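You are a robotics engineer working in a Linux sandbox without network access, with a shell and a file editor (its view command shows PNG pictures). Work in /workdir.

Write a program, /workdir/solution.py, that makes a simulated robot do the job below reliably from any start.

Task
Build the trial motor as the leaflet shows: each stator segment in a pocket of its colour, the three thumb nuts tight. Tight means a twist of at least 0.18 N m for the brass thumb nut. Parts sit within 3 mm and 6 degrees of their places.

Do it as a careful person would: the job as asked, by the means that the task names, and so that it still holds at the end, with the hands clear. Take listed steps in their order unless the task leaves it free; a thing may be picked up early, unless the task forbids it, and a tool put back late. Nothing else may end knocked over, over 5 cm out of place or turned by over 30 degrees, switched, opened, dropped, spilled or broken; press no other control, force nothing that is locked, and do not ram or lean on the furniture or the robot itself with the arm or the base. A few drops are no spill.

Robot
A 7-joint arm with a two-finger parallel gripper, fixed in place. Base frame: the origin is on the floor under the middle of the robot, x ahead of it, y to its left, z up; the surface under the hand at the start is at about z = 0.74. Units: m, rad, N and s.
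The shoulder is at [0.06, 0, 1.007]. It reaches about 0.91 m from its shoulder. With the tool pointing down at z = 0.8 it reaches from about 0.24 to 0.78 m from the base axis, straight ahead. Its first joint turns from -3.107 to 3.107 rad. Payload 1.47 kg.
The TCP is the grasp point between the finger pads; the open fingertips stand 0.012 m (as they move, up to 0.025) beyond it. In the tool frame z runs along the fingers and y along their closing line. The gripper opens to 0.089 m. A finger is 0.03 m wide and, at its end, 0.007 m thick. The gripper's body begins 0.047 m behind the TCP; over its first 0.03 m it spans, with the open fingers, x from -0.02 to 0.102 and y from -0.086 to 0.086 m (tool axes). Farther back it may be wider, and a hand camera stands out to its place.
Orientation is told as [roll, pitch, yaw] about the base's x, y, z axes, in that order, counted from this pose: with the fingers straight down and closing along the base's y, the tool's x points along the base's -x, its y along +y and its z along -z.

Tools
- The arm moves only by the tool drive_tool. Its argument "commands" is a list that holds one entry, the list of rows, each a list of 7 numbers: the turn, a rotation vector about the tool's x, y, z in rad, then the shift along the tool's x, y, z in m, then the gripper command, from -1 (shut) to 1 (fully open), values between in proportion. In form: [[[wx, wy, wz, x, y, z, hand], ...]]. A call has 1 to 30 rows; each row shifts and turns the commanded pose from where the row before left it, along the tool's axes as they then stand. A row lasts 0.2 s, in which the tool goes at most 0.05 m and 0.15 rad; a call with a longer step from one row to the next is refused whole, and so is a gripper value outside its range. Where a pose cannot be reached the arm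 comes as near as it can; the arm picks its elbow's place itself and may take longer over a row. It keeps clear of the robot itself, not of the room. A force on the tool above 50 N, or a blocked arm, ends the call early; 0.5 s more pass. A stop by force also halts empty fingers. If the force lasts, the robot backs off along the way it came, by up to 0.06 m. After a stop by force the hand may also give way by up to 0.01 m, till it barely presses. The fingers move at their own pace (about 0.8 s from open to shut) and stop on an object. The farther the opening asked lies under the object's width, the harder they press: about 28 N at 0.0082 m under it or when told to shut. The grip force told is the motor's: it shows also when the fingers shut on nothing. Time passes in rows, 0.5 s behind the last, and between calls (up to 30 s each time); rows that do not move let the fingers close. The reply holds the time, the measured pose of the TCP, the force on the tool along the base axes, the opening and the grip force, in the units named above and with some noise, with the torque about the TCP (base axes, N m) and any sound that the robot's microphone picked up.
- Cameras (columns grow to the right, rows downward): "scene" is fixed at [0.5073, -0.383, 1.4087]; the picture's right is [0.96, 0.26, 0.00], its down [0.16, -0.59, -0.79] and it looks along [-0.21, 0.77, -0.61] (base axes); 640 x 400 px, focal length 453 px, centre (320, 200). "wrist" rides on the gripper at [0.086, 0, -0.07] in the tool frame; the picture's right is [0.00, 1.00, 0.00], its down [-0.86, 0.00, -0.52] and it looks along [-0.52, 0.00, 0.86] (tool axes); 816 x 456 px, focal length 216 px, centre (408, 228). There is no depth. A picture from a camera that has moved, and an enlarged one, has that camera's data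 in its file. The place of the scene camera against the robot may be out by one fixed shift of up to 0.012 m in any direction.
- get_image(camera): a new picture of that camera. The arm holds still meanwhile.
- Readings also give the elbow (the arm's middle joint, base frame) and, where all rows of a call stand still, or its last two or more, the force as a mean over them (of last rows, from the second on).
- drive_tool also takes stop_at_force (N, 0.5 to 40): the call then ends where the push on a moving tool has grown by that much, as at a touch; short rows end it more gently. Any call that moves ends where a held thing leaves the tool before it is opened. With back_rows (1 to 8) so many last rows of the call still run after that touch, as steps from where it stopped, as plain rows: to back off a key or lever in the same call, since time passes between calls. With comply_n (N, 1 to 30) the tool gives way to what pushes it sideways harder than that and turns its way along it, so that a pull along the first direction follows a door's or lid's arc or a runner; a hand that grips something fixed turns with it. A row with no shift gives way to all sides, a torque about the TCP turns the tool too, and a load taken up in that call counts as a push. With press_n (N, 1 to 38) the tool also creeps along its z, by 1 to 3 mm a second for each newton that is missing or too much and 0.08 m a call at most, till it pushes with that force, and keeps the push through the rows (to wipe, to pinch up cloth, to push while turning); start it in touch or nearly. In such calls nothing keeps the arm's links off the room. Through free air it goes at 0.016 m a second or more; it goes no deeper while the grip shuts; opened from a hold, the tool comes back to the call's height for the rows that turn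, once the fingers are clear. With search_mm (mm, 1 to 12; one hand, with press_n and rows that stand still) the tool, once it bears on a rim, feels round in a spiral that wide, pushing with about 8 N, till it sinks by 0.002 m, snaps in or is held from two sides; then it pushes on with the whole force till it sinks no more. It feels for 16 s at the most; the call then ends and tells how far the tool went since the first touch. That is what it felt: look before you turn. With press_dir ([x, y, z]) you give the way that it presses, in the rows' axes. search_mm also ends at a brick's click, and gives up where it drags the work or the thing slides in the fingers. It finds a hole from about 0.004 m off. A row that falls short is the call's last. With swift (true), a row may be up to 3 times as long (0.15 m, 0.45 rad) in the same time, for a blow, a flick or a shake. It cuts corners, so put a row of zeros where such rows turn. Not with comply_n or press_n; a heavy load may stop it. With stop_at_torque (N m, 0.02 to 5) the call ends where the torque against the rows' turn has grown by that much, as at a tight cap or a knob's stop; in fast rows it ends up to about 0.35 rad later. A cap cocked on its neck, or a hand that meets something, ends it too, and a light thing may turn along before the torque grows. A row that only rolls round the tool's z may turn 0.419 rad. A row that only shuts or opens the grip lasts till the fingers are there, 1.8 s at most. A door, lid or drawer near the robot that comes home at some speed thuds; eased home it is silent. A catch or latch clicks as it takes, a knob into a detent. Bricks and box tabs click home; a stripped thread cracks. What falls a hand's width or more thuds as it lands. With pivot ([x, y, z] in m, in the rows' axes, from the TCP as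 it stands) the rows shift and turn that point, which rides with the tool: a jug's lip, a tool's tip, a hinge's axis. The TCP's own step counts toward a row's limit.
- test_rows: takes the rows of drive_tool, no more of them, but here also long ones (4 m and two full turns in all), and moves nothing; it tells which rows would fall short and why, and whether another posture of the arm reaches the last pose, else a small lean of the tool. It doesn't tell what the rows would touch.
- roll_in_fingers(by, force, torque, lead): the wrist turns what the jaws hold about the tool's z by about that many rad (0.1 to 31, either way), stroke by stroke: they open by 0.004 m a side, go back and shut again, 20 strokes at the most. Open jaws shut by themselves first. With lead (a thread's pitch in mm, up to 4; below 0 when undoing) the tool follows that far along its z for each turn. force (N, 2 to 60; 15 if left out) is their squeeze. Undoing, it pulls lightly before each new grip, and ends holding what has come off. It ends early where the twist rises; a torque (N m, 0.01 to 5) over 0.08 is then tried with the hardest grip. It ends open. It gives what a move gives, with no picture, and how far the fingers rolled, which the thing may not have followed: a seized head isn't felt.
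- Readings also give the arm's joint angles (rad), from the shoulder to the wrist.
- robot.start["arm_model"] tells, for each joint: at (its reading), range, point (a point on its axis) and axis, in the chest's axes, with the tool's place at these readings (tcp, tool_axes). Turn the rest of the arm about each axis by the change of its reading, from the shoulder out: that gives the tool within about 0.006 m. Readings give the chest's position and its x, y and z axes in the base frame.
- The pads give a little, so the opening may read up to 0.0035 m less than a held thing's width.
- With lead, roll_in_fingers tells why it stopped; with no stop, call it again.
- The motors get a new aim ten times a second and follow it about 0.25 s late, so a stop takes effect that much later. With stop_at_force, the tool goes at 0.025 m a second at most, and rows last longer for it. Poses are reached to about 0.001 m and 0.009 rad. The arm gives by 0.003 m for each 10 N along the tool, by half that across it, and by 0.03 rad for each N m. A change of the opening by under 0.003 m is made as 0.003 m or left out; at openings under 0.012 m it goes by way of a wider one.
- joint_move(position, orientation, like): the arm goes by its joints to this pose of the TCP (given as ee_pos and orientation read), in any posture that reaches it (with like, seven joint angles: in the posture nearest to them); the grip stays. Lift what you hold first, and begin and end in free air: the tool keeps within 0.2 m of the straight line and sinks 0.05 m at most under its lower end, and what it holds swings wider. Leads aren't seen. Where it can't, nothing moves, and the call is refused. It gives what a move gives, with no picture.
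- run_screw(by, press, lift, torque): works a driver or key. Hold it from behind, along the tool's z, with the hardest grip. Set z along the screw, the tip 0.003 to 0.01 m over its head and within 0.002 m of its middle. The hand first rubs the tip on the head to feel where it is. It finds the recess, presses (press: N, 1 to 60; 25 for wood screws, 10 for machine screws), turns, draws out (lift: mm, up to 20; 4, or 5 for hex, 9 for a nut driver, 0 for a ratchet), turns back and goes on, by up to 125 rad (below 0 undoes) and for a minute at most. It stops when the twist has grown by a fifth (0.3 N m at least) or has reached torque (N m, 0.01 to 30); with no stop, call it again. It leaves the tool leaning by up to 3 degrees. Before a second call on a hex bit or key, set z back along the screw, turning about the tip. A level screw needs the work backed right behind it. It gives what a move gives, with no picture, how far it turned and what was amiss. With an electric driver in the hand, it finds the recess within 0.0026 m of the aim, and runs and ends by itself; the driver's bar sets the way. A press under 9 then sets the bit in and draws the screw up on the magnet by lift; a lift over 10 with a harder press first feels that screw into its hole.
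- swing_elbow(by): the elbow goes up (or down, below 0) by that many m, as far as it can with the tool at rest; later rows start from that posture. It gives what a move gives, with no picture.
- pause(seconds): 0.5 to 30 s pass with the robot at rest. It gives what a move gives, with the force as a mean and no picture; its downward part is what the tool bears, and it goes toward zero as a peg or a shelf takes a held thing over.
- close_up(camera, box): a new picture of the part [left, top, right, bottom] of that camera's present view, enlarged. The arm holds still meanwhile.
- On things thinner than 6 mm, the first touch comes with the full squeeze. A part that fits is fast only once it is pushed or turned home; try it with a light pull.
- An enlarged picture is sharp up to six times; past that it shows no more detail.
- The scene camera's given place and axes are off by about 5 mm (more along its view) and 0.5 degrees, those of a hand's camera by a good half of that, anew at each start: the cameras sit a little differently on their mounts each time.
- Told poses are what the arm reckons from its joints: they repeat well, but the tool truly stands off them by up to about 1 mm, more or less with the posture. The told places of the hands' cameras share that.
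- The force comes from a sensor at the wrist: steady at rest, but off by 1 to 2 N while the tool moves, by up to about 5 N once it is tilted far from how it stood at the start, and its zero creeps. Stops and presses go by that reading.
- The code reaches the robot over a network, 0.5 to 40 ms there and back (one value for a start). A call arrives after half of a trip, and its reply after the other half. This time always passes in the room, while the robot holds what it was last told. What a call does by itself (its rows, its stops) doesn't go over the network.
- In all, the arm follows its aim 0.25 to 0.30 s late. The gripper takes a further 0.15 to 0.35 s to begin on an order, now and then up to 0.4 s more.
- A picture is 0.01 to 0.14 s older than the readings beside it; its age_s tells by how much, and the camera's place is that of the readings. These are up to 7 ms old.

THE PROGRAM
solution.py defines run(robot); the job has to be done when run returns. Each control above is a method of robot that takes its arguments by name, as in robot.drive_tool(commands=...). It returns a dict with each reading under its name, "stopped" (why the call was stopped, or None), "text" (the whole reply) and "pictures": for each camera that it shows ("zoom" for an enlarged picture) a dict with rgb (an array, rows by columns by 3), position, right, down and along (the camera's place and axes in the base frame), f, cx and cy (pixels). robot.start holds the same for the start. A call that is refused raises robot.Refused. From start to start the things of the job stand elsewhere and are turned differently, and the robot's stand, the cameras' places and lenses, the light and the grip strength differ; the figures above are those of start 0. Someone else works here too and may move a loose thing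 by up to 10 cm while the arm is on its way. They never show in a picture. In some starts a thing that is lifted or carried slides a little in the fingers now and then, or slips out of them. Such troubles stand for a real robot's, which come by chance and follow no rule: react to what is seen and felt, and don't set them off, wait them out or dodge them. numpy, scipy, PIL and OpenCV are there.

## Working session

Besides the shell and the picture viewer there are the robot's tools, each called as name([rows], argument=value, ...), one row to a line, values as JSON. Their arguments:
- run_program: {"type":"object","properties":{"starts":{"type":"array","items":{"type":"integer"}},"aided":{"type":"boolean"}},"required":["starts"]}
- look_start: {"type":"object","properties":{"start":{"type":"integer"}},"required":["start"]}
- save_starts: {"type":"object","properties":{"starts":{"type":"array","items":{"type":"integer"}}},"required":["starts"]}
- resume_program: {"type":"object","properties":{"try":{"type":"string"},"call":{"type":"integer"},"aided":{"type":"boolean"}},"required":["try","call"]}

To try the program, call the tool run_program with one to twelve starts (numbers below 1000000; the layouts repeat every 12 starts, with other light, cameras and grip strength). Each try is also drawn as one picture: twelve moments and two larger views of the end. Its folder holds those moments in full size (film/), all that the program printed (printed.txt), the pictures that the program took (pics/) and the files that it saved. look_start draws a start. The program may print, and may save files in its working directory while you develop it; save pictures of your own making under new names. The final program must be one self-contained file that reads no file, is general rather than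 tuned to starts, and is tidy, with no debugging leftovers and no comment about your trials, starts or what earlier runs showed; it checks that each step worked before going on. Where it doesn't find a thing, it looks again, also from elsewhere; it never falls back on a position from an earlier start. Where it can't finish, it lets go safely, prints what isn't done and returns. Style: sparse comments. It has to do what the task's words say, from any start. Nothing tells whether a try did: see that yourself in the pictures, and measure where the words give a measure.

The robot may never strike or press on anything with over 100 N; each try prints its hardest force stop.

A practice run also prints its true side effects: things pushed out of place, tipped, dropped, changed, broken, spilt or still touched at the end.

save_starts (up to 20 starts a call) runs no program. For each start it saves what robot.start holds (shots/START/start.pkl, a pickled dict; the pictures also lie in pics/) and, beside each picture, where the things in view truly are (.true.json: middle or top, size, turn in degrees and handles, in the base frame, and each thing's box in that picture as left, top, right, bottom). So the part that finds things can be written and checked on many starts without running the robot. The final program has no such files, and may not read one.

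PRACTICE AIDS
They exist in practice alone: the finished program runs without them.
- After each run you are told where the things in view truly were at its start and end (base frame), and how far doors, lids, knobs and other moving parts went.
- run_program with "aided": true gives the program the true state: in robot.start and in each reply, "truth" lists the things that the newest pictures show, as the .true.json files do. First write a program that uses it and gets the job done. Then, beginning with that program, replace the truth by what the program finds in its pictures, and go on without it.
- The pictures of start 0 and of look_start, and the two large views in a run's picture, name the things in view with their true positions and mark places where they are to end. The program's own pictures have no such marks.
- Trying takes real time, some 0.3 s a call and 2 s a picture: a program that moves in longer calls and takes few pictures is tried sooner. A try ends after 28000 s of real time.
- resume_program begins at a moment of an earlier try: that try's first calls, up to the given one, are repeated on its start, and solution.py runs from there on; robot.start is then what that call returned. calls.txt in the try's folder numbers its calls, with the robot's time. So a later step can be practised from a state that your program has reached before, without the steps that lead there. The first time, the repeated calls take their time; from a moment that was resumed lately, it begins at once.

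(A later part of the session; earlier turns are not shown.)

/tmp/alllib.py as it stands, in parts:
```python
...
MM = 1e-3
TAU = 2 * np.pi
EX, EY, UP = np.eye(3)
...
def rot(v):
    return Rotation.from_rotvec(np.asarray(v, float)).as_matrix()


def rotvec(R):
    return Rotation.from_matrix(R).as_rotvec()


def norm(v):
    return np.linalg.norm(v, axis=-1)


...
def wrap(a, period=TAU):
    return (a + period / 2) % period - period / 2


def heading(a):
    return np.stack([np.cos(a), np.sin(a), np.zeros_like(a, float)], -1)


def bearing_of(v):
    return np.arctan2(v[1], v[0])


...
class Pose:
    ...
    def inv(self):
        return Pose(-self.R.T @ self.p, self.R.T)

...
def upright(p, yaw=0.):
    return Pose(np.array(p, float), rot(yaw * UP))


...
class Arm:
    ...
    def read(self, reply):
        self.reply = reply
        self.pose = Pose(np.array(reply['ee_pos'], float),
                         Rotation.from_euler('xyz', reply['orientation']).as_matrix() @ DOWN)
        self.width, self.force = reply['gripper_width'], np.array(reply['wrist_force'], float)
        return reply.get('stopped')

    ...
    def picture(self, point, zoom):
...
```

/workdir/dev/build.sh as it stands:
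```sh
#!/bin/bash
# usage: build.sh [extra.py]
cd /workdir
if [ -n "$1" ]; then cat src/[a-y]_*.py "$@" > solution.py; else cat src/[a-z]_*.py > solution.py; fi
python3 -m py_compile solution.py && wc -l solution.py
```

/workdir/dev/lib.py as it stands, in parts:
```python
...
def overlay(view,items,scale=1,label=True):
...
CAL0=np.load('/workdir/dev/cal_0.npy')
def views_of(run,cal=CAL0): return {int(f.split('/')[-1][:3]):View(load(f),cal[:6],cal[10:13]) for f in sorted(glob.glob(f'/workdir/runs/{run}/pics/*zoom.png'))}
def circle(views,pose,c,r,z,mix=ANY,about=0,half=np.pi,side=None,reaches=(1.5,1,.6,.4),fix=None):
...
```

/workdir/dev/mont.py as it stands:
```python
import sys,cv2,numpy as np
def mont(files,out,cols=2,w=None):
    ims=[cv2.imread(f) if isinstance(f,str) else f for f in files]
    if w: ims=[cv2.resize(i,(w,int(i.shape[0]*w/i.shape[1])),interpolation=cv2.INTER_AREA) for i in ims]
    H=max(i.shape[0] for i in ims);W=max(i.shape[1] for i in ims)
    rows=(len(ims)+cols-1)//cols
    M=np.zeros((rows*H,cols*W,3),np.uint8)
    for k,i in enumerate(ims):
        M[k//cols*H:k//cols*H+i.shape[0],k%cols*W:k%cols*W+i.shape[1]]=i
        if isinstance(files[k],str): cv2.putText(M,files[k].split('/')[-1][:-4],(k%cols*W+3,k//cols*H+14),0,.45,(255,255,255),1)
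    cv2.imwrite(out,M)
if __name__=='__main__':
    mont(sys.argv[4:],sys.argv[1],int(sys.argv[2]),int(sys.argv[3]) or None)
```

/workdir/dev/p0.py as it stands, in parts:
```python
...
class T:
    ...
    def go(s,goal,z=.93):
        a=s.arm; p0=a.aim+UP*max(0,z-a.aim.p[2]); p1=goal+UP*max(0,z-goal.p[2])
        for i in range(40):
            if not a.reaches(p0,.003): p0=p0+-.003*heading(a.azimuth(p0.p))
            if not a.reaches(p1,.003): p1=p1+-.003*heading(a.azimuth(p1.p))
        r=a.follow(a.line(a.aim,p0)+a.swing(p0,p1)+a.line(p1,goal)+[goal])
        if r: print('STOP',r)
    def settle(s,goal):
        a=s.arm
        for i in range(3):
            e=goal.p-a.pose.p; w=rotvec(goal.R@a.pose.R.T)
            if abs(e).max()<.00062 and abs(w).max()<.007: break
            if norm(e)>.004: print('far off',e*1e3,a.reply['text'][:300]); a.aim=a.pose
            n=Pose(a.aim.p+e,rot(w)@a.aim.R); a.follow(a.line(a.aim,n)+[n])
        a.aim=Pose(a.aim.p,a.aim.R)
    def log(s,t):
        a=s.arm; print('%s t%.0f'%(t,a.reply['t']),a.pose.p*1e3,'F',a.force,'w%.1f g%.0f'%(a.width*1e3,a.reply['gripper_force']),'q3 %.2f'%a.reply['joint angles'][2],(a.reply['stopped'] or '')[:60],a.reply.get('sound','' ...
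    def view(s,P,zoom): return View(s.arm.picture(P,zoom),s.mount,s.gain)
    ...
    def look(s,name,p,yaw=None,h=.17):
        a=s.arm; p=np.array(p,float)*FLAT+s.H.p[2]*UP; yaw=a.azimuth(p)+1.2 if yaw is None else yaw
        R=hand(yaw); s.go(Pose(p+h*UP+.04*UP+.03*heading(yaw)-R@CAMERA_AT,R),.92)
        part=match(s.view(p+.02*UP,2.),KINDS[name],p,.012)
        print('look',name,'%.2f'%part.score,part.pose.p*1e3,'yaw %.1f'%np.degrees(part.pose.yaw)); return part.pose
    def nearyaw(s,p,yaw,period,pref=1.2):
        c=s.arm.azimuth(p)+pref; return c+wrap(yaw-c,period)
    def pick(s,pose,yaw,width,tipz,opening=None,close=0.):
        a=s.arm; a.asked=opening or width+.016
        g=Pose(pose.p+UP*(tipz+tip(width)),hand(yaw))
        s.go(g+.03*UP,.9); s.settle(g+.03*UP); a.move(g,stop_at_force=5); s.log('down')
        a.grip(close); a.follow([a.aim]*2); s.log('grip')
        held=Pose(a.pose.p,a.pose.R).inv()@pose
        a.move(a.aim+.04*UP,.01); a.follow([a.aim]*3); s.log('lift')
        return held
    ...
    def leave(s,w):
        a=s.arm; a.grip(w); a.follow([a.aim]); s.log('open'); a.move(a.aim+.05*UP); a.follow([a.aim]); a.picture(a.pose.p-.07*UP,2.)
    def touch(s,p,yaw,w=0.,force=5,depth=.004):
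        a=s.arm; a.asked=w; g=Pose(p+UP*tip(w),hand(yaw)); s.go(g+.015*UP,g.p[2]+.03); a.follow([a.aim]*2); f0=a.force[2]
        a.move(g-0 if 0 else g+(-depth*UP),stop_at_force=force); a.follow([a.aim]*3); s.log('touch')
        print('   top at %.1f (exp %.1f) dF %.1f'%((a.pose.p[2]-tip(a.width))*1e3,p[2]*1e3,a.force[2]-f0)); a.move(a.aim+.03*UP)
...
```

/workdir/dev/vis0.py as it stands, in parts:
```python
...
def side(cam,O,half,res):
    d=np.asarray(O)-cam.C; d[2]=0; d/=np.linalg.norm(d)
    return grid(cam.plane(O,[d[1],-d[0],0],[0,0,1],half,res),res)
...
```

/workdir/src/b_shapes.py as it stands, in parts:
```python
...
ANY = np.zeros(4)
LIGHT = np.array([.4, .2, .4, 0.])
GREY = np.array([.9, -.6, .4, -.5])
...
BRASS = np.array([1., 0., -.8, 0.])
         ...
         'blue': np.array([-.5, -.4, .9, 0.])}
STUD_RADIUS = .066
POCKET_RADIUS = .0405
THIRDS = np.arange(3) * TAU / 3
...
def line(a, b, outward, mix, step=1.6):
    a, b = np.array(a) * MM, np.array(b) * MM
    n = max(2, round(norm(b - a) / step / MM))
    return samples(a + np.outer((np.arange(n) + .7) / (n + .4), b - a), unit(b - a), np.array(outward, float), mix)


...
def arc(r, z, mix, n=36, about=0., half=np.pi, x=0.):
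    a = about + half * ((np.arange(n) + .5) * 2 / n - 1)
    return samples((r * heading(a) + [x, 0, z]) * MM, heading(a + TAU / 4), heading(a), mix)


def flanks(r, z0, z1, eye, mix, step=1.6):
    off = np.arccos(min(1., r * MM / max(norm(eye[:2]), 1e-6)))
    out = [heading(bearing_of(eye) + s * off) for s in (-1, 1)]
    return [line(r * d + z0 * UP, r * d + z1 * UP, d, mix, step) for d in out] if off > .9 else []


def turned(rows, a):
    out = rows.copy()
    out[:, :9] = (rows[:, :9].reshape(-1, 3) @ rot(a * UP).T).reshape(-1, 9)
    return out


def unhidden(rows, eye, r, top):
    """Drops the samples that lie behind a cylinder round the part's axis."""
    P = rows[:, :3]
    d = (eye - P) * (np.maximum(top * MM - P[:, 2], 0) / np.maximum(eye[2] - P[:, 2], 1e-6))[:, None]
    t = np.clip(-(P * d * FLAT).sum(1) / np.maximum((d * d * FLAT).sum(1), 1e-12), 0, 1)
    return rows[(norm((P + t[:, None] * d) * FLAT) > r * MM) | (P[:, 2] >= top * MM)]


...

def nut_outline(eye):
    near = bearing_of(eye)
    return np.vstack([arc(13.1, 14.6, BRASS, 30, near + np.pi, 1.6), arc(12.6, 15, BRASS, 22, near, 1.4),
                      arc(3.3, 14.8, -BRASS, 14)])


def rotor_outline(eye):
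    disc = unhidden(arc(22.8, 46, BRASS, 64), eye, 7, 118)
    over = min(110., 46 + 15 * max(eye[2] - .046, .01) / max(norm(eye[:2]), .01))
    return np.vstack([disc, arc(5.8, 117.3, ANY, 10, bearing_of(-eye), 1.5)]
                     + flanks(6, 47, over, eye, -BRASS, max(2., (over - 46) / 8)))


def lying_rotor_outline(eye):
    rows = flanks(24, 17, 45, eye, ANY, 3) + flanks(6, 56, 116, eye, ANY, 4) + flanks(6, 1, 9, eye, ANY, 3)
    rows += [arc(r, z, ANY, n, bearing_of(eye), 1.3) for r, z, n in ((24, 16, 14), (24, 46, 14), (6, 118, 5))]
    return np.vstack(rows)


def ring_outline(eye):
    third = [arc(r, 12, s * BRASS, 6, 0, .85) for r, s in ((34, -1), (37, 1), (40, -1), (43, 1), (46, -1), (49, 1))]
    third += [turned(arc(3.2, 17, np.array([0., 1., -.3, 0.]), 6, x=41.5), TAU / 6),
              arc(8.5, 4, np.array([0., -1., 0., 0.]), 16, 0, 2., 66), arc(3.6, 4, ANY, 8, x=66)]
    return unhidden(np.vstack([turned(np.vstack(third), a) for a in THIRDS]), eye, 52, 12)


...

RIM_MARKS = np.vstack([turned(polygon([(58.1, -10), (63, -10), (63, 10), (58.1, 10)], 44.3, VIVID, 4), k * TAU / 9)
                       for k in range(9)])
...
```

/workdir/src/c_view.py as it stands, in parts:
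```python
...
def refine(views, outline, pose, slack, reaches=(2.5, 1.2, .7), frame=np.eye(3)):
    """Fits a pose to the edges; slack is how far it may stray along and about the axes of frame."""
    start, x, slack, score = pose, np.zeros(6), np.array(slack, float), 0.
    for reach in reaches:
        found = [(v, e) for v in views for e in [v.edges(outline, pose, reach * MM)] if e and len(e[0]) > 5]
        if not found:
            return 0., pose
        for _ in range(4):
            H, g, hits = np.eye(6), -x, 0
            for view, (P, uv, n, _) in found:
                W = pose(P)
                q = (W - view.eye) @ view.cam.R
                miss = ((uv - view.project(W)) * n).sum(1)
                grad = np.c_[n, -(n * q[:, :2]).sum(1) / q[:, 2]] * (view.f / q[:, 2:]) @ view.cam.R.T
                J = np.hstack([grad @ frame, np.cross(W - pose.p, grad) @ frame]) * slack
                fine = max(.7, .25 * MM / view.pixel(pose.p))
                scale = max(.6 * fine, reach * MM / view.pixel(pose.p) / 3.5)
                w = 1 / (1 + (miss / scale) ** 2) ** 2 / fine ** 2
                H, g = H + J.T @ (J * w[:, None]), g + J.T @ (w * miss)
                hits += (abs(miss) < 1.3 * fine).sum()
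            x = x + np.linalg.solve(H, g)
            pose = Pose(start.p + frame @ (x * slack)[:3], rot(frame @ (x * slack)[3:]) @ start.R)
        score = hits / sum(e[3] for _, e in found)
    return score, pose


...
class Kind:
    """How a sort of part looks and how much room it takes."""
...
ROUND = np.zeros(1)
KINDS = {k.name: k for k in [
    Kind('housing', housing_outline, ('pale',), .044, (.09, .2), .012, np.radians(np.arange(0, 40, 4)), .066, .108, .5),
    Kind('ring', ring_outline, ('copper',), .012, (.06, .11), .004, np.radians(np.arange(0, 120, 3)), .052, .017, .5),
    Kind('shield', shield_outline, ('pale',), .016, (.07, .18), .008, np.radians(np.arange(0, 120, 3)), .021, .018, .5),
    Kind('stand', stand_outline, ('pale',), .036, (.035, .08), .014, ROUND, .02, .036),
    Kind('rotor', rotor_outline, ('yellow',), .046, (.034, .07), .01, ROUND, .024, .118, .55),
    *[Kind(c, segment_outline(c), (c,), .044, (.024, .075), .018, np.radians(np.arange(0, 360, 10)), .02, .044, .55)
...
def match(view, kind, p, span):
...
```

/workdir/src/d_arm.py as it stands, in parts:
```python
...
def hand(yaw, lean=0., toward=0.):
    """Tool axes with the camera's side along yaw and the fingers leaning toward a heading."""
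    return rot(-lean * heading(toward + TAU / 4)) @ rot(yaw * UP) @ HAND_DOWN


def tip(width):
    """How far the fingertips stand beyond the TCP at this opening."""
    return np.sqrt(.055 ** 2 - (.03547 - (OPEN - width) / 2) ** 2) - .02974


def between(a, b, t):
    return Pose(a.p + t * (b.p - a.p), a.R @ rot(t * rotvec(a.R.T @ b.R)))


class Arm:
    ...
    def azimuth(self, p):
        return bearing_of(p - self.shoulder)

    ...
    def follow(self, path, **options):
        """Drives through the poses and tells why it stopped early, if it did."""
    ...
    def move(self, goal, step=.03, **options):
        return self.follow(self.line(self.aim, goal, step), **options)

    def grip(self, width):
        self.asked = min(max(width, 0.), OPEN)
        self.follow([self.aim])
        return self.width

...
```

View /workdir/v/a.png

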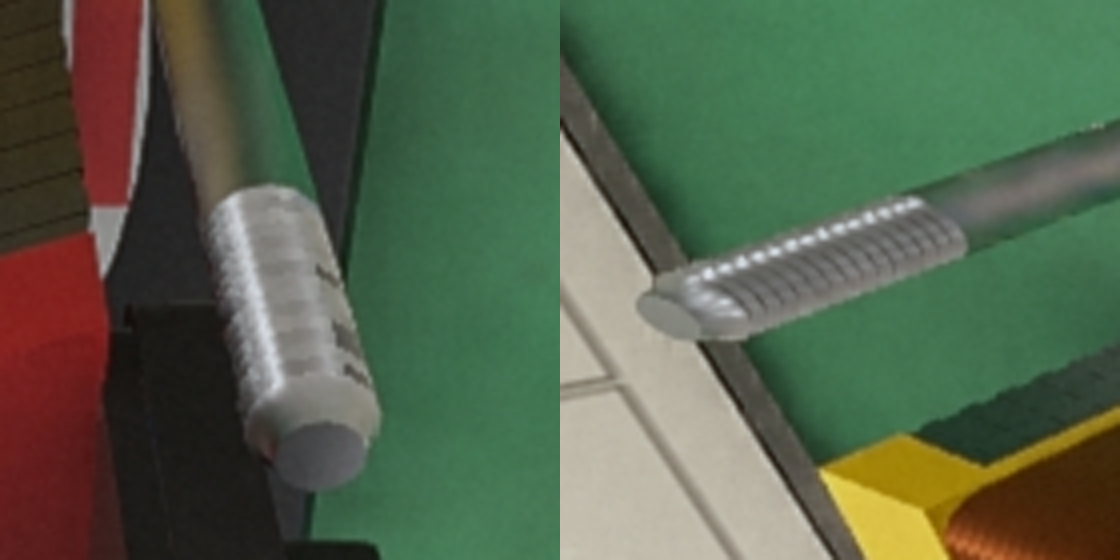

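```bash
cd /workdir; python3 - <<'E'
s=open('src/b_shapes.py').read()
s=s.replace("STUD_RADIUS = .066\nPOCKET_RADIUS = .0405","STUD_RADIUS = .067\nPOCKET_RADIUS = .0402")
a=s.index("def nut_outline"); b=s.index("def rotor_outline")
s=s[:a]+'''def nut_outline(eye):
    return np.vstack([arc(13.2, 15.6, BRASS, 26, bearing_of(-eye), 1.6), arc(12.9, 15.6, BRASS, 14, bearing_of(eye), 1.4),
                      arc(3.35, 15.2, -BRASS, 14)])


'''+s[b:]
a=s.index("def ring_outline"); b=s.index("RIM_MARKS =")
s=s[:a]+'''def silhouette(r, height, eye, mix, n, half=np.pi, hole=False):
    """The edge of a plate round a stud's place, which is its top edge on the far side."""
    rows = arc(r, 0, mix, n, 0, half, STUD_RADIUS / MM)
    rows[:, 2] = height * MM * ((((eye - rows[:, :3]) * rows[:, 6:9]).sum(1) < 0) != hole)
    return rows


def thrice(third, eye):
    return np.vstack([turned(third(rot(-a * UP) @ eye), a) for a in THIRDS])


def ring_outline(eye):
    tracks = [arc(r + 1.56 * s, 11.1, s * BRASS, 5, 0, .85) for r in (35.9, 41.9, 47.9) for s in (-1, 1)]
    post = turned(arc(3.25, 16.9, np.array([0., 1., -.3, 0.]), 12, x=42), TAU / 6)
    rows = thrice(lambda e: np.vstack(tracks + [post, silhouette(9, 3.3, e, np.array([0., -1., 0., 0.]), 12, 2.)]), eye)
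    return unhidden(rows, eye, 53, 11)


def shield_outline(eye):
    def arm(e):
        sides = [line([27, 8 * s, z], [55, 8 * s, z], s * EY, GREY, 5) for s in (-1, 1) for z in [6 * (s * e[1] < .008)]]
        return np.vstack(sides + [silhouette(9.75, 5.9, e, GREY, 16, 2.),
                                  arc(3.5, 6, -LIGHT, 8, bearing_of(e - STUD_RADIUS * EX), 1.5, STUD_RADIUS / MM)])
    far = bearing_of(-eye)
    return np.vstack([unhidden(thrice(arm, eye), eye, 22, 18), arc(22, 17.6, LIGHT, 12, far, 1.3),
                      arc(17.5, 18, ANY, 12, far + np.pi, 1.2), arc(16.45, 16.7, ANY, 12, far, 1.2)])


def stand_outline(eye):
    return np.vstack([arc(22, 27.5, LIGHT, 30, bearing_of(-eye), 1.6), arc(6.9, 27, -LIGHT, 12)])


'''+s[b:]
open('src/b_shapes.py','w').write(s)
s=open('src/c_view.py').read()
s=s.replace("Kind('stand', stand_outline, ('pale',), .036, (.035, .08), .014, ROUND, .02, .036)","Kind('stand', stand_outline, ('pale',), .027, (.035, .08), .014, ROUND, .022, .028)")
open('src/c_view.py','w').write(s)
E
cd dev; cat > t6.py <<'E'
from lib import *
V=views_of('013_start0'); A=views_of('009_start0'); B=views_of('011_start0'); C=views_of('012_start0')
H=upright(CAL0[6:9],CAL0[9]+TAU/6)
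print('rotor seated',circle([B[312]],H+.02*UP,(0,0),22.8,47,BRASS,fix=(1,1,0,0)))
p=upright((.6283,.2135,.74))
print('rotor',circle([B[292],V[57],V[61],V[63]],p,(0,0),22.6,47,BRASS,reaches=(2,1,.5)))
print('rotor top',circle([B[292]],p,(0,0),5,118,ANY,reaches=(2,1,.5),fix=(0,0,1,0)))
for name,ks,p in (('ring',(19,21,25,28),upright((.3495,.265,.74),.406)),('shield',(30,33,37,40),upright((.4984,.3773,.74),.257)),('nut',(42,45,49,52),upright((.5846,.1493,.74))),('stand',(54,57,61,63),upright((.608,.266,.74)))):
    for k in ks:
        m=match(V[k],KINDS[name],p.p,.008); print(name,'%.2f'%m.score,m.pose.p*1e3,np.degrees(m.pose.yaw).round(2))
ims=[overlay(B[292],[(rotor_outline,match(B[292],KINDS['rotor'],np.array([.628,.213,.74]),.005).pose,'')],2)[100:700,400:1200]]
mont(ims,'../v/a.png',2)
E
python3 t6.py
```

```text
rotor seated r_c 0.00 ang 100.85 z 50.19 r 22.49  inl 33/60
rotor r_c 0.30 ang 133.82 z 49.09 r 22.59  inl 85/240
rotor top r_c 0.33 ang -108.06 z 118.00 r 5.05  inl 38/60
ring 1.00 [349.73 265.01 739.96] 23.26
ring 0.98 [349.6  264.9  740.18] 23.25
ring 1.00 [349.88 265.02 739.98] 23.27
ring 0.98 [349.43 265.12 740.18] 23.23
shield 0.74 [498.31 377.73 740.  ] 14.87
shield 0.88 [498.56 377.32 740.1 ] 14.87
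shield 0.87 [498.55 377.54 739.79] 14.89
shield 0.92 [498.33 377.49 740.02] 14.94
nut 0.59 [584.68 149.64 740.01] 4.85
nut 0.67 [584.6  149.59 739.99] -1.75
nut 0.67 [584.5  149.57 740.  ] 1.44
nut 0.87 [584.24 149.35 739.99] -8.17
stand 0.58 [607.94 261.55 740.01] -0.01
stand 1.00 [608.2  261.22 740.13] -1.13
stand 1.00 [608.11 261.29 740.01] -1.53
stand 1.00 [607.7  261.64 740.01] -2.98
```

```bash
cd /workdir; python3 - <<'E'
s=open('src/b_shapes.py').read()
a=s.index("def rotor_outline"); b=s.index("def silhouette")
s=s[:a]+'''def rotor_outline(eye):
    disc = unhidden(arc(22.5, 50, BRASS, 64), eye, 7, 118)
    over = min(110., 50 + 15 * max(eye[2] - .05, .01) / max(norm(eye[:2]), .01))
    return np.vstack([disc, arc(5.1, 118, ANY, 10, bearing_of(-eye), 1.5)]
                     + flanks(6, 51, over, eye, -BRASS, max(2., (over - 50) / 8)))


def lying_rotor_outline(eye):
    rows = flanks(24, 21, 49, eye, ANY, 3) + flanks(6, 60, 116, eye, ANY, 4) + flanks(6, 1, 11, eye, ANY, 3)
    rows += [arc(r, z, ANY, n, bearing_of(eye), 1.3) for r, z, n in ((24, 20, 14), (24, 50, 14), (6, 118, 5))]
    return np.vstack(rows)


'''+s[b:]
open('src/b_shapes.py','w').write(s)
s=open('src/c_view.py').read()
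s=s.replace("('yellow',), .046,","('yellow',), .05,").replace("max(.7, .25 * MM","max(.7, .3 * MM")
open('src/c_view.py','w').write(s)
s=open('src/d_arm.py').read()
s=s.replace('''def between(''','''def hand_boxes(width):
    """Boxes in the tool frame that hold the fingers (first), the gripper, the camera and the wrist."""
    w, t = width / 2, tip(width)
    finger = np.array([[(-.015, w, t - .013), (.015, w + .007, t)], [(-.015, w, t - .032), (.015, w + .0135, t - .013)],
                       [(-.015, w, t - .052), (.015, w + .025, t - .032)], [(-.015, w, -.06), (.015, w + .043, t - .052)]])
    body = [[(-.02, -.052, -.08), (.02, .052, -.047)], [(-.042, -.055, -.3), (.042, .055, -.077)],
            [(.02, -.03, -.11), (.103, .03, -.05)], [(-.067, -.03, -.14), (-.02, .03, -.092)]]
    return np.vstack([finger, np.sort(finger * [1, -1, 1], axis=1), body])


def between(''')
open('src/d_arm.py','w').write(s)
s=open('dev/p0.py').read()
s=s[:s.index("CAL0=")]+'''    def measure(s,name,held,zoom=1.7,slack=(.003,.0006,.003,.01,.08,.02)):
        a=s.arm; v=s.view(a.pose(held([0,0,.01])),zoom); v.screens=[(a.pose.inv(),lo-.0007,hi+.0007) for lo,hi in hand_boxes(a.width if name!='ring' else .039)[:8]]
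        sc,p=refine([v],KINDS[name].outline,a.pose@held,slack,frame=a.pose.R); new=a.pose.inv()@p
        print('  held %.2f'%sc,(new.p-held.p)*1e3,np.degrees(rotvec(new.R@held.R.T))); return new
    def insert(s,name,held,seat,above,stop=0.,force=12,z=.95,tilt=True):
        a=s.arm; g=seat@held.inv()
        s.go(g+above*UP,z); new=s.measure(name,held)
        held=new if tilt else Pose(new.p,held.R)
        g=seat@held.inv(); a.move(g+above*UP); s.settle(g+above*UP); s.log('over'); print('   part off seat',((a.pose@held).p-seat.p)*1e3,np.degrees(rotvec((a.pose@held).R@seat.R.T)))
        a.move(a.aim+UP*(stop-above),stop_at_force=force); a.follow([a.aim]*2); s.log('in')
        print('   part off seat',((a.pose@held).p-seat.p)*1e3); return held
CAL0=[0.00233, -0.0018, 0.00334, -0.00034, 0.00588, 0.00075, 0.30733, 0.44905, 0.74, 0.0865, 0.89286, 0.96429, 1.01064]
'''
open('dev/p0.py','w').write(s)
E
cat > dev/p1.py <<'E'
def run(robot):
    t=T(robot,CAL0); a=t.arm; H=t.H; S=H.yaw+TAU/6
    r=t.look('ring',(.349,.265,0),h=.2); yaw=t.nearyaw(r.p,r.yaw,TAU/3,0.3)
    a.asked=.028; g=Pose(r.p+UP*(.003+tip(.038)),hand(yaw)); t.go(g+.03*UP,.9); t.settle(g+.03*UP); a.move(g,stop_at_force=5); t.log('down')
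    a.grip(.055); a.follow([a.aim]*2); t.log('grip'); held=a.pose.inv()@r
    a.move(a.aim+.03*UP,.01); a.follow([a.aim]*3); t.log('lift')
    seat=upright(H.p+.074*UP,r.yaw+wrap(S-r.yaw,TAU/3))
    held=t.insert('ring',held,seat,.040,-.002); t.measure('ring',held); t.leave(.028)
    t.touch(H.p+.085*UP+.041*heading(S),S+TAU/4)
    for k,p in enumerate(((.463,.162),(.421,.098),(.616,.099))):
        s=t.look('spacer',(*p,0)); ang=S+k*TAU/3; yaw=t.nearyaw(H.p,ang,np.pi,0); y0=a.azimuth(s.p)+.5
        held=t.pick(s,y0,.015,.009)
        seat=upright(H.p+.078*UP+.067*heading(ang),s.yaw+yaw-y0)
        t.insert('spacer',held,seat,.036,.001,tilt=False); t.leave(.025)
    s=t.look('shield',(.4985,.3775,0),h=.2); yaw=t.nearyaw(s.p,s.yaw,TAU/3,0.3)
    held=t.pick(s,yaw,.044,.011)
    seat=upright(H.p+.094*UP,s.yaw+wrap(S-s.yaw,TAU/3))
    held=t.insert('shield',held,seat,.05,-.002); t.measure('shield',held); t.leave(.055)
    b=t.look('bearing',(.02,.504,0)); yaw=t.nearyaw(b.p,0,.01,.3)
    held=t.pick(b,yaw,.032,.010)
    seat=upright(H.p+.100*UP,b.yaw)
    t.insert('bearing',held,seat,.044,0.,tilt=False); t.leave(.040)
    t.look('nut',(.585,.15,0))
E
dev/build.sh dev/p0.py dev/p1.py
```

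```text
720 solution.py
```

resume_program(try="011_start0", call=278)

```text
start 0: the program ran to its end; ended at 598 s after 140 calls; force stops 2, the hardest at 59 N; side effects: none; picture: runs/014_start0/film.png
truly, at the start (base frame, m): trial motor housing middle [0.308, 0.449, 0.794], turned -45.0 degrees; red stator segment middle [0.45, 0.518, 0.762], turned -33.0 degrees; yellow stator segment middle [0.125, 0.451, 0.762], turned -56.0 degrees; blue stator segment middle [0.125, 0.668, 0.762], turned -125.0 degrees; red stator segment middle [0.214, 0.609, 0.762], turned -87.0 degrees; yellow stator segment middle [0.214, 0.704, 0.762], turned -6.0 degrees; blue stator segment middle [-0.052, 0.567, 0.762], turned -65.0 degrees; red stator segment middle [0.091, 0.533, 0.762], turned 35.0 degrees; yellow stator segment middle [0.347, 0.639, 0.762], turned -59.0 degrees; blue stator segment middle [0.052, 0.685, 0.762], turned -120.0 degrees; motor bearing middle [0.02, 0.504, 0.748], turned 162.0 degrees; motor bearing middle [0.237, 0.367, 0.748], turned 118.0 degrees; magnet rotor middle [0.629, 0.214, 0.799], turned 55.0 degrees; terminal ring middle [0.337, 0.265, 0.749], turned 153.0 degrees; three-armed end shield middle [0.506, 0.388, 0.749], turned 25.0 degrees; white spacer middle [0.463, 0.162, 0.748], turned 165.0 degrees
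truly, at the end (base frame, m): trial motor housing middle [0.308, 0.449, 0.794], turned -45.0 degrees; yellow stator segment middle [0.27, 0.431, 0.792], turned 115.0 degrees; red stator segment middle [0.318, 0.409, 0.792], turned -165.0 degrees; yellow stator segment middle [0.342, 0.425, 0.793], turned -125.0 degrees; blue stator segment middle [0.29, 0.412, 0.792], turned 155.0 degrees; motor bearing middle [0.305, 0.449, 0.855], turned 156.0 degrees; magnet rotor middle [0.324, 0.446, 0.823], turned -34.0 degrees; terminal ring middle [0.299, 0.441, 0.824], turned -165.0 degrees; three-armed end shield middle [0.304, 0.462, 0.841], turned 75.0 degrees; white spacer middle [0.421, 0.098, 0.748], turned -113.0 degrees; white spacer middle [0.346, 0.394, 0.83], turned 6.0 degrees; brass thumb nut middle [0.585, 0.15, 0.748], turned 53.0 degrees; brass thumb nut middle [0.566, -0.03, 0.748], turned -158.0 degrees; brass thumb nut middle [0.516, 0.151, 0.748], turned 13.0 degrees
 g28 q3 -0.12  
  held 0.37 [1.2 0.3 1.2] [0.1 1.1 0. ]
over t498 [243.2 441.4 924.5] F [ 0.1  0.  -4.8] w11.2 g27 q3 0.47  
   part off seat [ 0.5 -0.6 36.5] [-0.1  0.  -0. ]
in t501 [242.5 441.8 888.9] F [ 0.3  0.1 -4.8] w11.2 g28 q3 0.46  
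   part off seat [-0.2 -0.2  0.9]
open t503 [242.4 441.8 888.8] F [0.3 0.2 0.1] w24.8 g0 q3 0.46  
look spacer 1.00 [615.5  98.  740. ] yaw -1.5
down t516 [613.8  97.5 771.2] F [-0.1  0.   0. ] w30.8 g0 q3 0.03  
grip t518 [613.8  97.5 771.2] F [0. 0. 0.] w14.4 g28 q3 0.03  
lift t521 [613.9  97.4 811.1] F [0.1 0.4 0.1] w14.4 g28 q3 0.03  
  held 0.89 [ 0.9 -1.6 -0.6] [-0.1 -0.2  0. ]
over t528 [347.6 393.  885.2] F [-0.3  0.3 -0.1] w14.4 g28 q3 0.47  
   part off seat [-0.3  0.5 36.6] [ 0.2 -0.   0.1]
in t531 [347.2 393.  850. ] F [0.2 0.1 1.7] w14.4 g28 q3 0.46  
   part off seat [-0.7  0.5  1.4]
open t533 [347.2 393.  850. ] F [-0.1  0.   0.2] w24.4 g0 q3 0.46  
look shield 0.68 [498.1 377.5 739.9] yaw 14.9
down t545 [495.3 376.7 772.7] F [0.1 0.  0.2] w59.6 g0 q3 0.07  
grip t548 [496.  377.  773.6] F [-0.2  0.1  3.2] w43.2 g28 q3 0.07  
lift t551 [496.6 376.5 813.3] F [ 0.1  0.5 -1.1] w43.2 g28 q3 0.07  
  held 0.97 [ 0.7 -0.6  0.6] [-0.1  0.1 -0.1]
over t558 [306.4 447.  918.3] F [ 0.1  0.4 -0.8] w43.2 g28 q3 0.33  
   part off seat [-0.3  0.7 50. ] [ 0.1  0.1 -0. ]
in t562 [306.4 446.7 870.4] F [-0.5 -1.9  5.7] w43.2 g28 q3 0.32  
   part off seat [-0.1  0.4  2.1]
  held 0.89 [ 0.4 -0.4 -0.1] [ 0.1 -0.1 -0.2]
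open t564 [306.  446.9 870.7] F [-1.2  1.   0.4] w54.5 g0 q3 0.32  
look bearing 1.00 [ 19.6 503.9 740. ] yaw -4.4
far off [ 1.7  1.9 -6.4] t: 573.9
ee_pos: [0.0179, 0.502, 0.8112]
orientation: [-0.016, 0.003, -1.188]
wrist_force: [0.1, 0.1, -0.2]
ft_torque: [0.01, 0.01, 0.01]
gripper_width: 0.0476
gripper_force: 0.0
joint angles: [1.107, 0.394, 0.565, 2.086, -0.286, 0.74, -0.103]
elbow: [0.1041, 0.1501, 1.2602]
joints allow a turn abou
down t576 [ 19.2 504.2 774.1] F [-0.3  0.4 -0.1] w47.6 g0 q3 0.51  
grip t579 [ 19.2 503.9 774.7] F [-0.3  0.2 -0.3] w31.2 g28 q3 0.51  
lift t581 [ 19.5 503.9 814.7] F [ 0.   0.3 -0.8] w31.2 g28 q3 0.56  
  held 0.92 [-0.3 -1.2  0.8] [-0.1  0.   0. ]
over t587 [308.3 450.4 919.4] F [-0.1  0.4 -0.9] w31.2 g28 q3 0.43  
   part off seat [ 0.4  0.5 43.9] [ 0.  0. -0.]
in t590 [305.6 450.2 882.3] F [-3.4 -1.6 -1. ] w31.2 g28 q3 0.37  
   part off seat [-2.5  0.2  6.8]
open t592 [307.9 450.8 883.3] F [ 0.   0.  -0.4] w40.4 g0 q3 0.37  
look nut 0.74 [584.7 149.9 740. ] yaw 1.7
```

```bash
cd /workdir; head -32 runs/014_start0/printed.txt | cut -c1-220; fs=(runs/014_start0/pics/*zoom.png); python3 dev/mont.py v/a.png 3 560 ${fs[@]:1:9}
```

```text
look ring 1.00 [349.7 264.9 739.9] yaw 23.2
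down t419 [349.2 264.3 767.7] F [-0.1  0.2  0.2] w28.1 g0 q3 -0.14  
grip t422 [349.2 264.3 767.4] F [ 0.   0.2 -0.8] w55.5 g0 q3 -0.14  
lift t424 [349.3 264.6 797.1] F [ 0.2  0.  -1.4] w55.5 g0 q3 -0.15  
  held 0.54 [-0.1 -0.2 -0.7] [-0.5  2.8  1.4]
over t431 [308.1 450.  880.4] F [ 0.2  0.2 -0.7] w55.5 g0 q3 -0.02  
   part off seat [-0.2  0.6 39.6] [ 0. -0. -0.]
in t434 [308.6 449.5 839.9] F [ 0.3 -0.7  1.4] w56.0 g0 q3 -0.06  
   part off seat [ 0.3  0.1 -0.9]
  held 0.86 [-0.5 -1.  -0.8] [ 0.  -0.1  0.4]
open t436 [308.3 449.6 838.9] F [0.  0.1 0. ] w28.1 g0 q3 -0.05  
STOP stopped in row 14: the force on the tool passed its limit at 59 N (the readings are from after the stop); the commanded pose is now the measured one
touch t445 [309.  466.2 886.9] F [-3.  -5.   1.8] w12.0 g28 q3 0.12  
   top at 861.7 (exp 825.0) dF 1.1
look spacer 1.00 [462.6 161.5 740. ] yaw -7.9
far off [-1.8 -3.4  4.2] t: 453.1
ee_pos: [0.4644, 0.1649, 0.8001]
orientation: [-0.007, 0.024, -2.265]
wrist_force: [0.1, 0.1, -0.4]
ft_torque: [0.0, 0.02, 0.01]
gripper_width: 0.0304
gripper_force: 0.0
joint angles: [0.499, 0.171, -0.113, 2.381, 0.066, 0.574, -0.546]
elbow: [0.152, 0.0431, 1.2868]
joints allow a turn abou
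down t456 [462.3 161.8 774.2] F [0.  0.2 0. ] w30.4 g0 q3 -0.18  
grip t458 [462.2 161.8 774.2] F [-0.2  0.1  0. ] w14.0 g29 q3 -0.18  
lift t461 [462.8 162.2 814.2] F [-0.1  0.1 -0.4] w14.0 g28 q3 -0.19  
  held 0.98 [ 1.1 -1.1 -1.2] [-0.1 -1.  -0. ]
over t467 [335.6 508.  886.8] F [ 0.1  0.3 -0.1] w14.0 g28 q3 0.11  
   part off seat [-0.1 -0.4 35.9] [ 0.1 -0.   0. ]
in t470 [335.7 508.7 852.7] F [1.3 3.3 1.2] w14.0 g28 q3 0.11  
```

View /workdir/v/a.png

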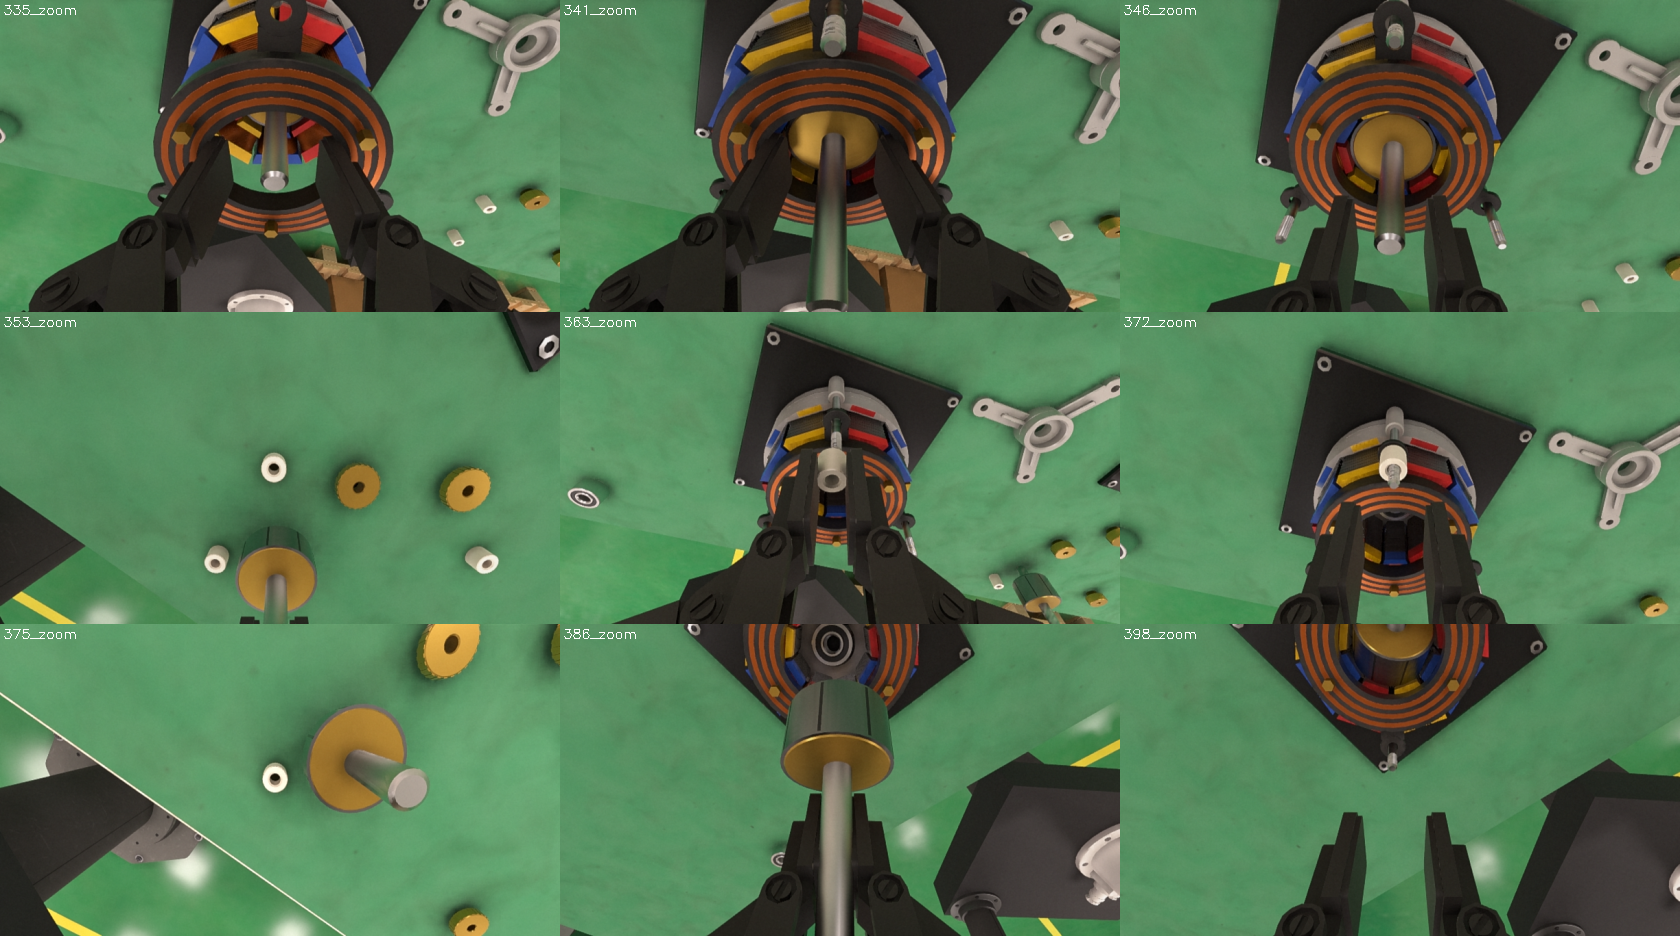

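```bash
cd /workdir; grep close_up runs/014_start0/calls.txt | awk '$1>278' | head -5; python3 - <<'E'
s=open('dev/p0.py').read()
s=s.replace("""        a=s.arm
        for i in range(3):
            e=goal.p""","""        a=s.arm
        for i in range(4):
            if norm(a.aim.p-a.pose.p)<.0015: break
            b=a.pose.p; a.follow([a.aim]*2); print('   waited',(a.pose.p-b)*1e3)
        for i in range(3):
            e=goal.p""")
s=s.replace("held=Pose(a.pose.p,a.pose.R).inv()@pose","held=Pose(a.pose.p,a.pose.R).inv()@pose; held.p[1]=0")
open('dev/p0.py','w').write(s)
E
cat > dev/p1.py <<'E'
def run(robot):
    t=T(robot,CAL0); a=t.arm; H=t.H; S=H.yaw+TAU/6
    a.move(a.aim+.04*UP)
    t.touch(H.p+.085*UP+.046*heading(S+.4),S+.4)
    for k,p in enumerate(((.463,.162),(.421,.098),(.616,.099))):
        s=t.look('spacer',(*p,0)); ang=S+k*TAU/3; yaw=t.nearyaw(H.p,ang,np.pi,0); y0=a.azimuth(s.p)+.5
        held=t.pick(s,y0,.015,.009)
        seat=upright(H.p+.078*UP+.067*heading(ang),s.yaw+yaw-y0)
        t.insert('spacer',held,seat,.036,-.003,tilt=False,force=6); t.leave(.025)
    s=t.look('shield',(.4985,.3775,0),h=.2); yaw=t.nearyaw(s.p,s.yaw,TAU/3,0.3)
    held=t.pick(s,yaw,.044,.012)
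    seat=upright(H.p+.094*UP,s.yaw+wrap(S-s.yaw,TAU/3))
    held=t.insert('shield',held,seat,.05,-.003,force=8); t.measure('shield',held); t.leave(.055)
    b=t.look('bearing',(.02,.504,0)); yaw=t.nearyaw(b.p,0,.01,.3)
    held=t.pick(b,yaw,.032,.010)
    seat=upright(H.p+.100*UP,b.yaw)
    t.insert('bearing',held,seat,.044,0.,tilt=False); a.grip(.04); a.move(a.aim+.012*UP); a.grip(.018); t.log('narrow')
    a.move(a.aim+-.02*UP,stop_at_force=4); t.log('touch')
    for f in (10,20,30,38):
        a.follow([a.aim]*10,press_n=f); t.log('press %d'%f); print('   top at %.1f'%((a.pose.p[2]-tip(a.width))*1e3))
    a.move(a.aim+.07*UP)
    n=t.look('nut',(.585,.15,0)); yaw=t.nearyaw(H.p,S,np.pi,0); y0=a.azimuth(n.p)+.5
    held=t.pick(n,y0,.0265,.007)
    seat=upright(H.p+.100*UP+.067*heading(S),n.yaw+yaw-y0)
    held=t.insert('nut',held,seat,.014,0.,tilt=False,force=4)
    a.picture(a.pose(held.p),3)
    for i in range(3):
        r=robot.roll_in_fingers(by=12,force=15,lead=1.,torque=.25); a.read(r); a.aim=a.pose; t.log('roll'); print(r['text'])
        a.picture(a.pose(held.p),3)
E
dev/build.sh dev/p0.py dev/p1.py
```

```text
281 409.7 s close_up
292 428.1 s close_up
298 434.0 s close_up
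303 437.8 s close_up
310 449.9 s close_up
729 solution.py
```

resume_program(try="014_start0", call=303)

```text
start 0: the program ran to its end; ended at 782 s after 146 calls; force stops 0; side effects: none; picture: runs/015_start0/film.png
truly, at the start (base frame, m): trial motor housing middle [0.308, 0.449, 0.794], turned -45.0 degrees; red stator segment middle [0.45, 0.518, 0.762], turned -33.0 degrees; yellow stator segment middle [0.125, 0.451, 0.762], turned -56.0 degrees; blue stator segment middle [0.125, 0.668, 0.762], turned -125.0 degrees; red stator segment middle [0.214, 0.609, 0.762], turned -87.0 degrees; yellow stator segment middle [0.214, 0.704, 0.762], turned -6.0 degrees; blue stator segment middle [-0.052, 0.567, 0.762], turned -65.0 degrees; red stator segment middle [0.091, 0.533, 0.762], turned 35.0 degrees; yellow stator segment middle [0.347, 0.639, 0.762], turned -59.0 degrees; blue stator segment middle [0.052, 0.685, 0.762], turned -120.0 degrees; motor bearing middle [0.02, 0.504, 0.748], turned 162.0 degrees; motor bearing middle [0.237, 0.367, 0.748], turned 118.0 degrees; magnet rotor middle [0.629, 0.214, 0.799], turned 55.0 degrees; terminal ring middle [0.337, 0.265, 0.749], turned 153.0 degrees; three-armed end shield middle [0.506, 0.388, 0.749], turned 25.0 degrees; white spacer middle [0.463, 0.162, 0.748], turned 165.0 degrees
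truly, at the end (base frame, m): trial motor housing middle [0.308, 0.449, 0.794], turned -45.0 degrees; red stator segment middle [0.336, 0.478, 0.792], turned -46.0 degrees; yellow stator segment middle [0.311, 0.489, 0.792], turned -5.0 degrees; blue stator segment middle [0.348, 0.453, 0.792], turned -85.0 degrees; yellow stator segment middle [0.27, 0.432, 0.792], turned 115.0 degrees; red stator segment middle [0.318, 0.411, 0.792], turned -165.0 degrees; yellow stator segment middle [0.34, 0.426, 0.792], turned -125.0 degrees; blue stator segment middle [0.291, 0.413, 0.792], turned 155.0 degrees; motor bearing middle [0.308, 0.45, 0.858], turned 161.0 degrees; magnet rotor middle [0.308, 0.45, 0.819], turned 55.0 degrees; terminal ring middle [0.298, 0.441, 0.822], turned -165.0 degrees; three-armed end shield middle [0.305, 0.463, 0.843], turned 75.0 degrees; white spacer middle [0.336, 0.51, 0.826], turned 179.0 degrees; white spacer middle [0.241, 0.443, 0.826], turned -153.0 degrees; white spacer middle [0.346, 0.395, 0.826], turned 4.0 degrees; brass thumb nut middle [0.336, 0.51, 0.848], turned -177.0 degrees
04 [308.5 450.1 913.7] F [ 0.   0.3 -0.2] w17.6 g0 q3 0.47 stopped in row 1: the force on the tool changed by as much a 
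press 10 t607 [309.5 451.7 913. ] F [-0.6 -1.1  9.9] w17.6 g0 q3 0.47  
   top at 887.7
press 20 t610 [310.  453.3 909.2] F [-1.7 -2.1 19.3] w18.0 g1 q3 0.47  
   top at 883.9
press 30 t612 [309.9 453.2 897.4] F [-3.4 -4.9 25.5] w18.8 g3 q3 0.46  
   top at 872.1
press 38 t615 [311.1 452.9 891. ] F [ -2.9 -10.6  37.6] w22.8 g4 q3 0.46  
   top at 865.8
look nut 0.74 [584.6 149.6 740. ] yaw -0.9
down t625 [584.3 149.5 771.5] F [0.  0.3 0.1] w42.3 g0 q3 0.06  
grip t628 [584.4 149.5 771.7] F [-0.3  0.2  0. ] w26.0 g28 q3 0.06  
lift t631 [584.6 149.3 811.9] F [-0.3  0.2 -0.6] w26.0 g28 q3 0.07  
  held 0.79 [-1.4 -0.7  1.3] [0. 0. 0.]
over t636 [337.2 510.6 887.2] F [-0.1  0.2 -0.2] w26.0 g28 q3 0.37  
   part off seat [ 0.3  0.2 14.2] [0.2 0.3 0. ]
in t639 [336.3 510.2 878.4] F [-2.6 -0.5 -2.1] w26.4 g28 q3 0.33  
   part off seat [-0.5 -0.4  5.4]
roll t680 [336.4 510.  876.6] F [ 0.2 -0.2 -0.3] w39.2 g0 q3 -0.13  
t: 680.5
ee_pos: [0.3364, 0.51, 0.8766]
orientation: [0.015, 0.0, 1.805]
wrist_force: [0.2, -0.2, -0.3]
mean force: [0.11, 0.15, -0.25]
ft_torque: [0.05, 0.02, 0.01]
gripper_width: 0.0392
gripper_force: 0.0
joint angles: [1.182, 0.464, -0.131, 1.686, 0.082, 1.007, 2.354]
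elbow: [0.1339, 0.1622, 1.2462]
chest position: [0.0, 0.0, 1.0072]
chest axes: [[1.0, 0.0, 0.0], [0.0, 1.0, 0.0], [0.0, 0.0, 1.0]]
fingers rolled: 12.008
strokes: 5
roll t731 [337.2 509.5 875.2] F [-0.2  0.1 -0.4] w40.0 g0 q3 -0.16  
t: 730.6
ee_pos: [0.3372, 0.5095, 0.8752]
orientation: [0.028, -0.009, 2.36]
wrist_force: [-0.2, 0.1, -0.4]
mean force: [0.25, 0.25, -0.4]
ft_torque: [0.01, -0.04, 0.01]
gripper_width: 0.04
gripper_force: 0.1
joint angles: [1.204, 0.478, -0.164, 1.67, 0.106, 1.026, 1.782]
elbow: [0.1329, 0.1661, 1.243]
chest position: [0.0, 0.0, 1.0072]
chest axes: [[1.0, 0.0, 0.0], [0.0, 1.0, 0.0], [0.0, 0.0, 1.0]]
fingers rolled: 12.008
strokes: 5
roll t782 [336.3 510.3 872.8] F [-0.1  0.5 -0.1] w38.8 g0 q3 0.11  
t: 782.0
ee_pos: [0.3363, 0.5103, 0.8728]
orientation: [0.03, -0.014, 2.918]
wrist_force: [-0.1, 0.5, -0.1]
mean force: [-0.23, 0.45, -0.28]
ft_torque: [-0.06, -0.03, 0.02]
gripper_width: 0.0388
gripper_force: 0.0
joint angles: [0.979, 0.485, 0.112, 1.66, -0.054, 1.031, 1.33]
elbow: [0.157, 0.155, 1.2418]
chest position: [0.0, 0.0, 1.0072]
chest axes: [[1.0, 0.0, 0.0], [0.0, 1.0, 0.0], [0.0, 0.0, 1.0]]
fingers rolled: 12.008
strokes: 5
```

```bash
cd /workdir; grep -E "^(touch|in |open|narrow|STOP|far|  held|   (top|waited|part))" runs/015_start0/printed.txt | head -36 | cut -c1-150; fs=(runs/015_start0/pics/*zoom.png); n=${#fs[@]}; python3 dev/mont.py v/a.png 3 560 ${fs[@]:n-9:9}; grep -E "roll|close_up" runs/015_start0/calls.txt | tail -9
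```

```text
touch t445 [309.3 495.6 849.6] F [ 0.  -0.2  0.1] w0.0 g22 q3 0.03  
   top at 825.1 (exp 825.0) dF 0.0
   waited [0.2 0.1 0.2]
   waited [-0.1 -0.1  0. ]
   waited [0. 0. 0.]
   waited [0. 0. 0.]
  held 0.88 [ 0.5 -0.9 -0.3] [-0.1 -0.1  0. ]
   part off seat [ 0.3 -0.2 35.8] [-0.2 -0.   0. ]
in t477 [336.  508.  851.1] F [ 0.1 -0.2  0.3] w14.0 g28 q3 0.06  
   part off seat [0.4 0.3 0.1]
open t479 [336.  508.  851.1] F [ 0.   0.2 -0.1] w25.2 g0 q3 0.06  
   waited [0.1 0.1 0.4]
  held 1.00 [ 0.5 -0.3 -0.6] [ 0.  -0.3 -0. ]
   part off seat [ 0.1 -0.3 36.3] [-0.   0.1 -0.1]
in t510 [239.2 442.5 852.1] F [0.2 0.2 0.1] w14.0 g28 q3 0.42  
   part off seat [ 0.3 -0.3  0.5]
open t512 [239.3 442.4 852.1] F [0.1 0.2 0. ] w25.2 g0 q3 0.42  
   waited [0.2 0.1 0.5]
   waited [ 0.   0.  -0.1]
   waited [0. 0. 0.]
   waited [0. 0. 0.]
  held 0.89 [ 0.9 -0.8 -0.5] [-0.1 -0.9 -0. ]
   part off seat [-0.5  0.3 36. ] [-0.1  0.1  0.1]
in t543 [346.  395.7 852.8] F [-0.1  0.3  0.2] w14.4 g28 q3 0.48  
   part off seat [0.2 0.3 0.6]
open t545 [346.  395.7 852.8] F [-0.1  0.1 -0.1] w24.4 g0 q3 0.48  
  held 0.94 [ 0.1 -0.6 -0.1] [-0.1 -0.3 -0.1]
   part off seat [-0.2  0.  50.3] [0.2 0.  0.2]
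in t571 [307.2 448.7 868.4] F [-1.3 -2.1  3.4] w43.2 g28 q3 0.36  
   part off seat [-0.2  0.8 -0.4]
  held 0.78 [-0.4  0.1 -0.3] [-0.  -0.2 -0.2]
open t573 [307.2 448.6 868.4] F [-0.3  0.1  0.1] w54.8 g0 q3 0.36  
  held 0.95 [-0.4 -0.8  0.7] [-0.1 -0.1  0. ]
   part off seat [ 0.5 -0.5 43.7] [ 0.  0. -0.]
in t600 [308.2 449.9 906.8] F [-0.2  0.5 -1. ] w31.2 g28 q3 0.47  
   part off seat [ 0.4 -0.3 32. ]
431 620.2 s close_up
439 635.6 s close_up
443 638.6 s close_up
444 680.5 s roll_in_fingers
445 680.5 s close_up
446 730.6 s roll_in_fingers
447 730.6 s close_up
448 782.0 s roll_in_fingers
449 782.1 s close_up
```

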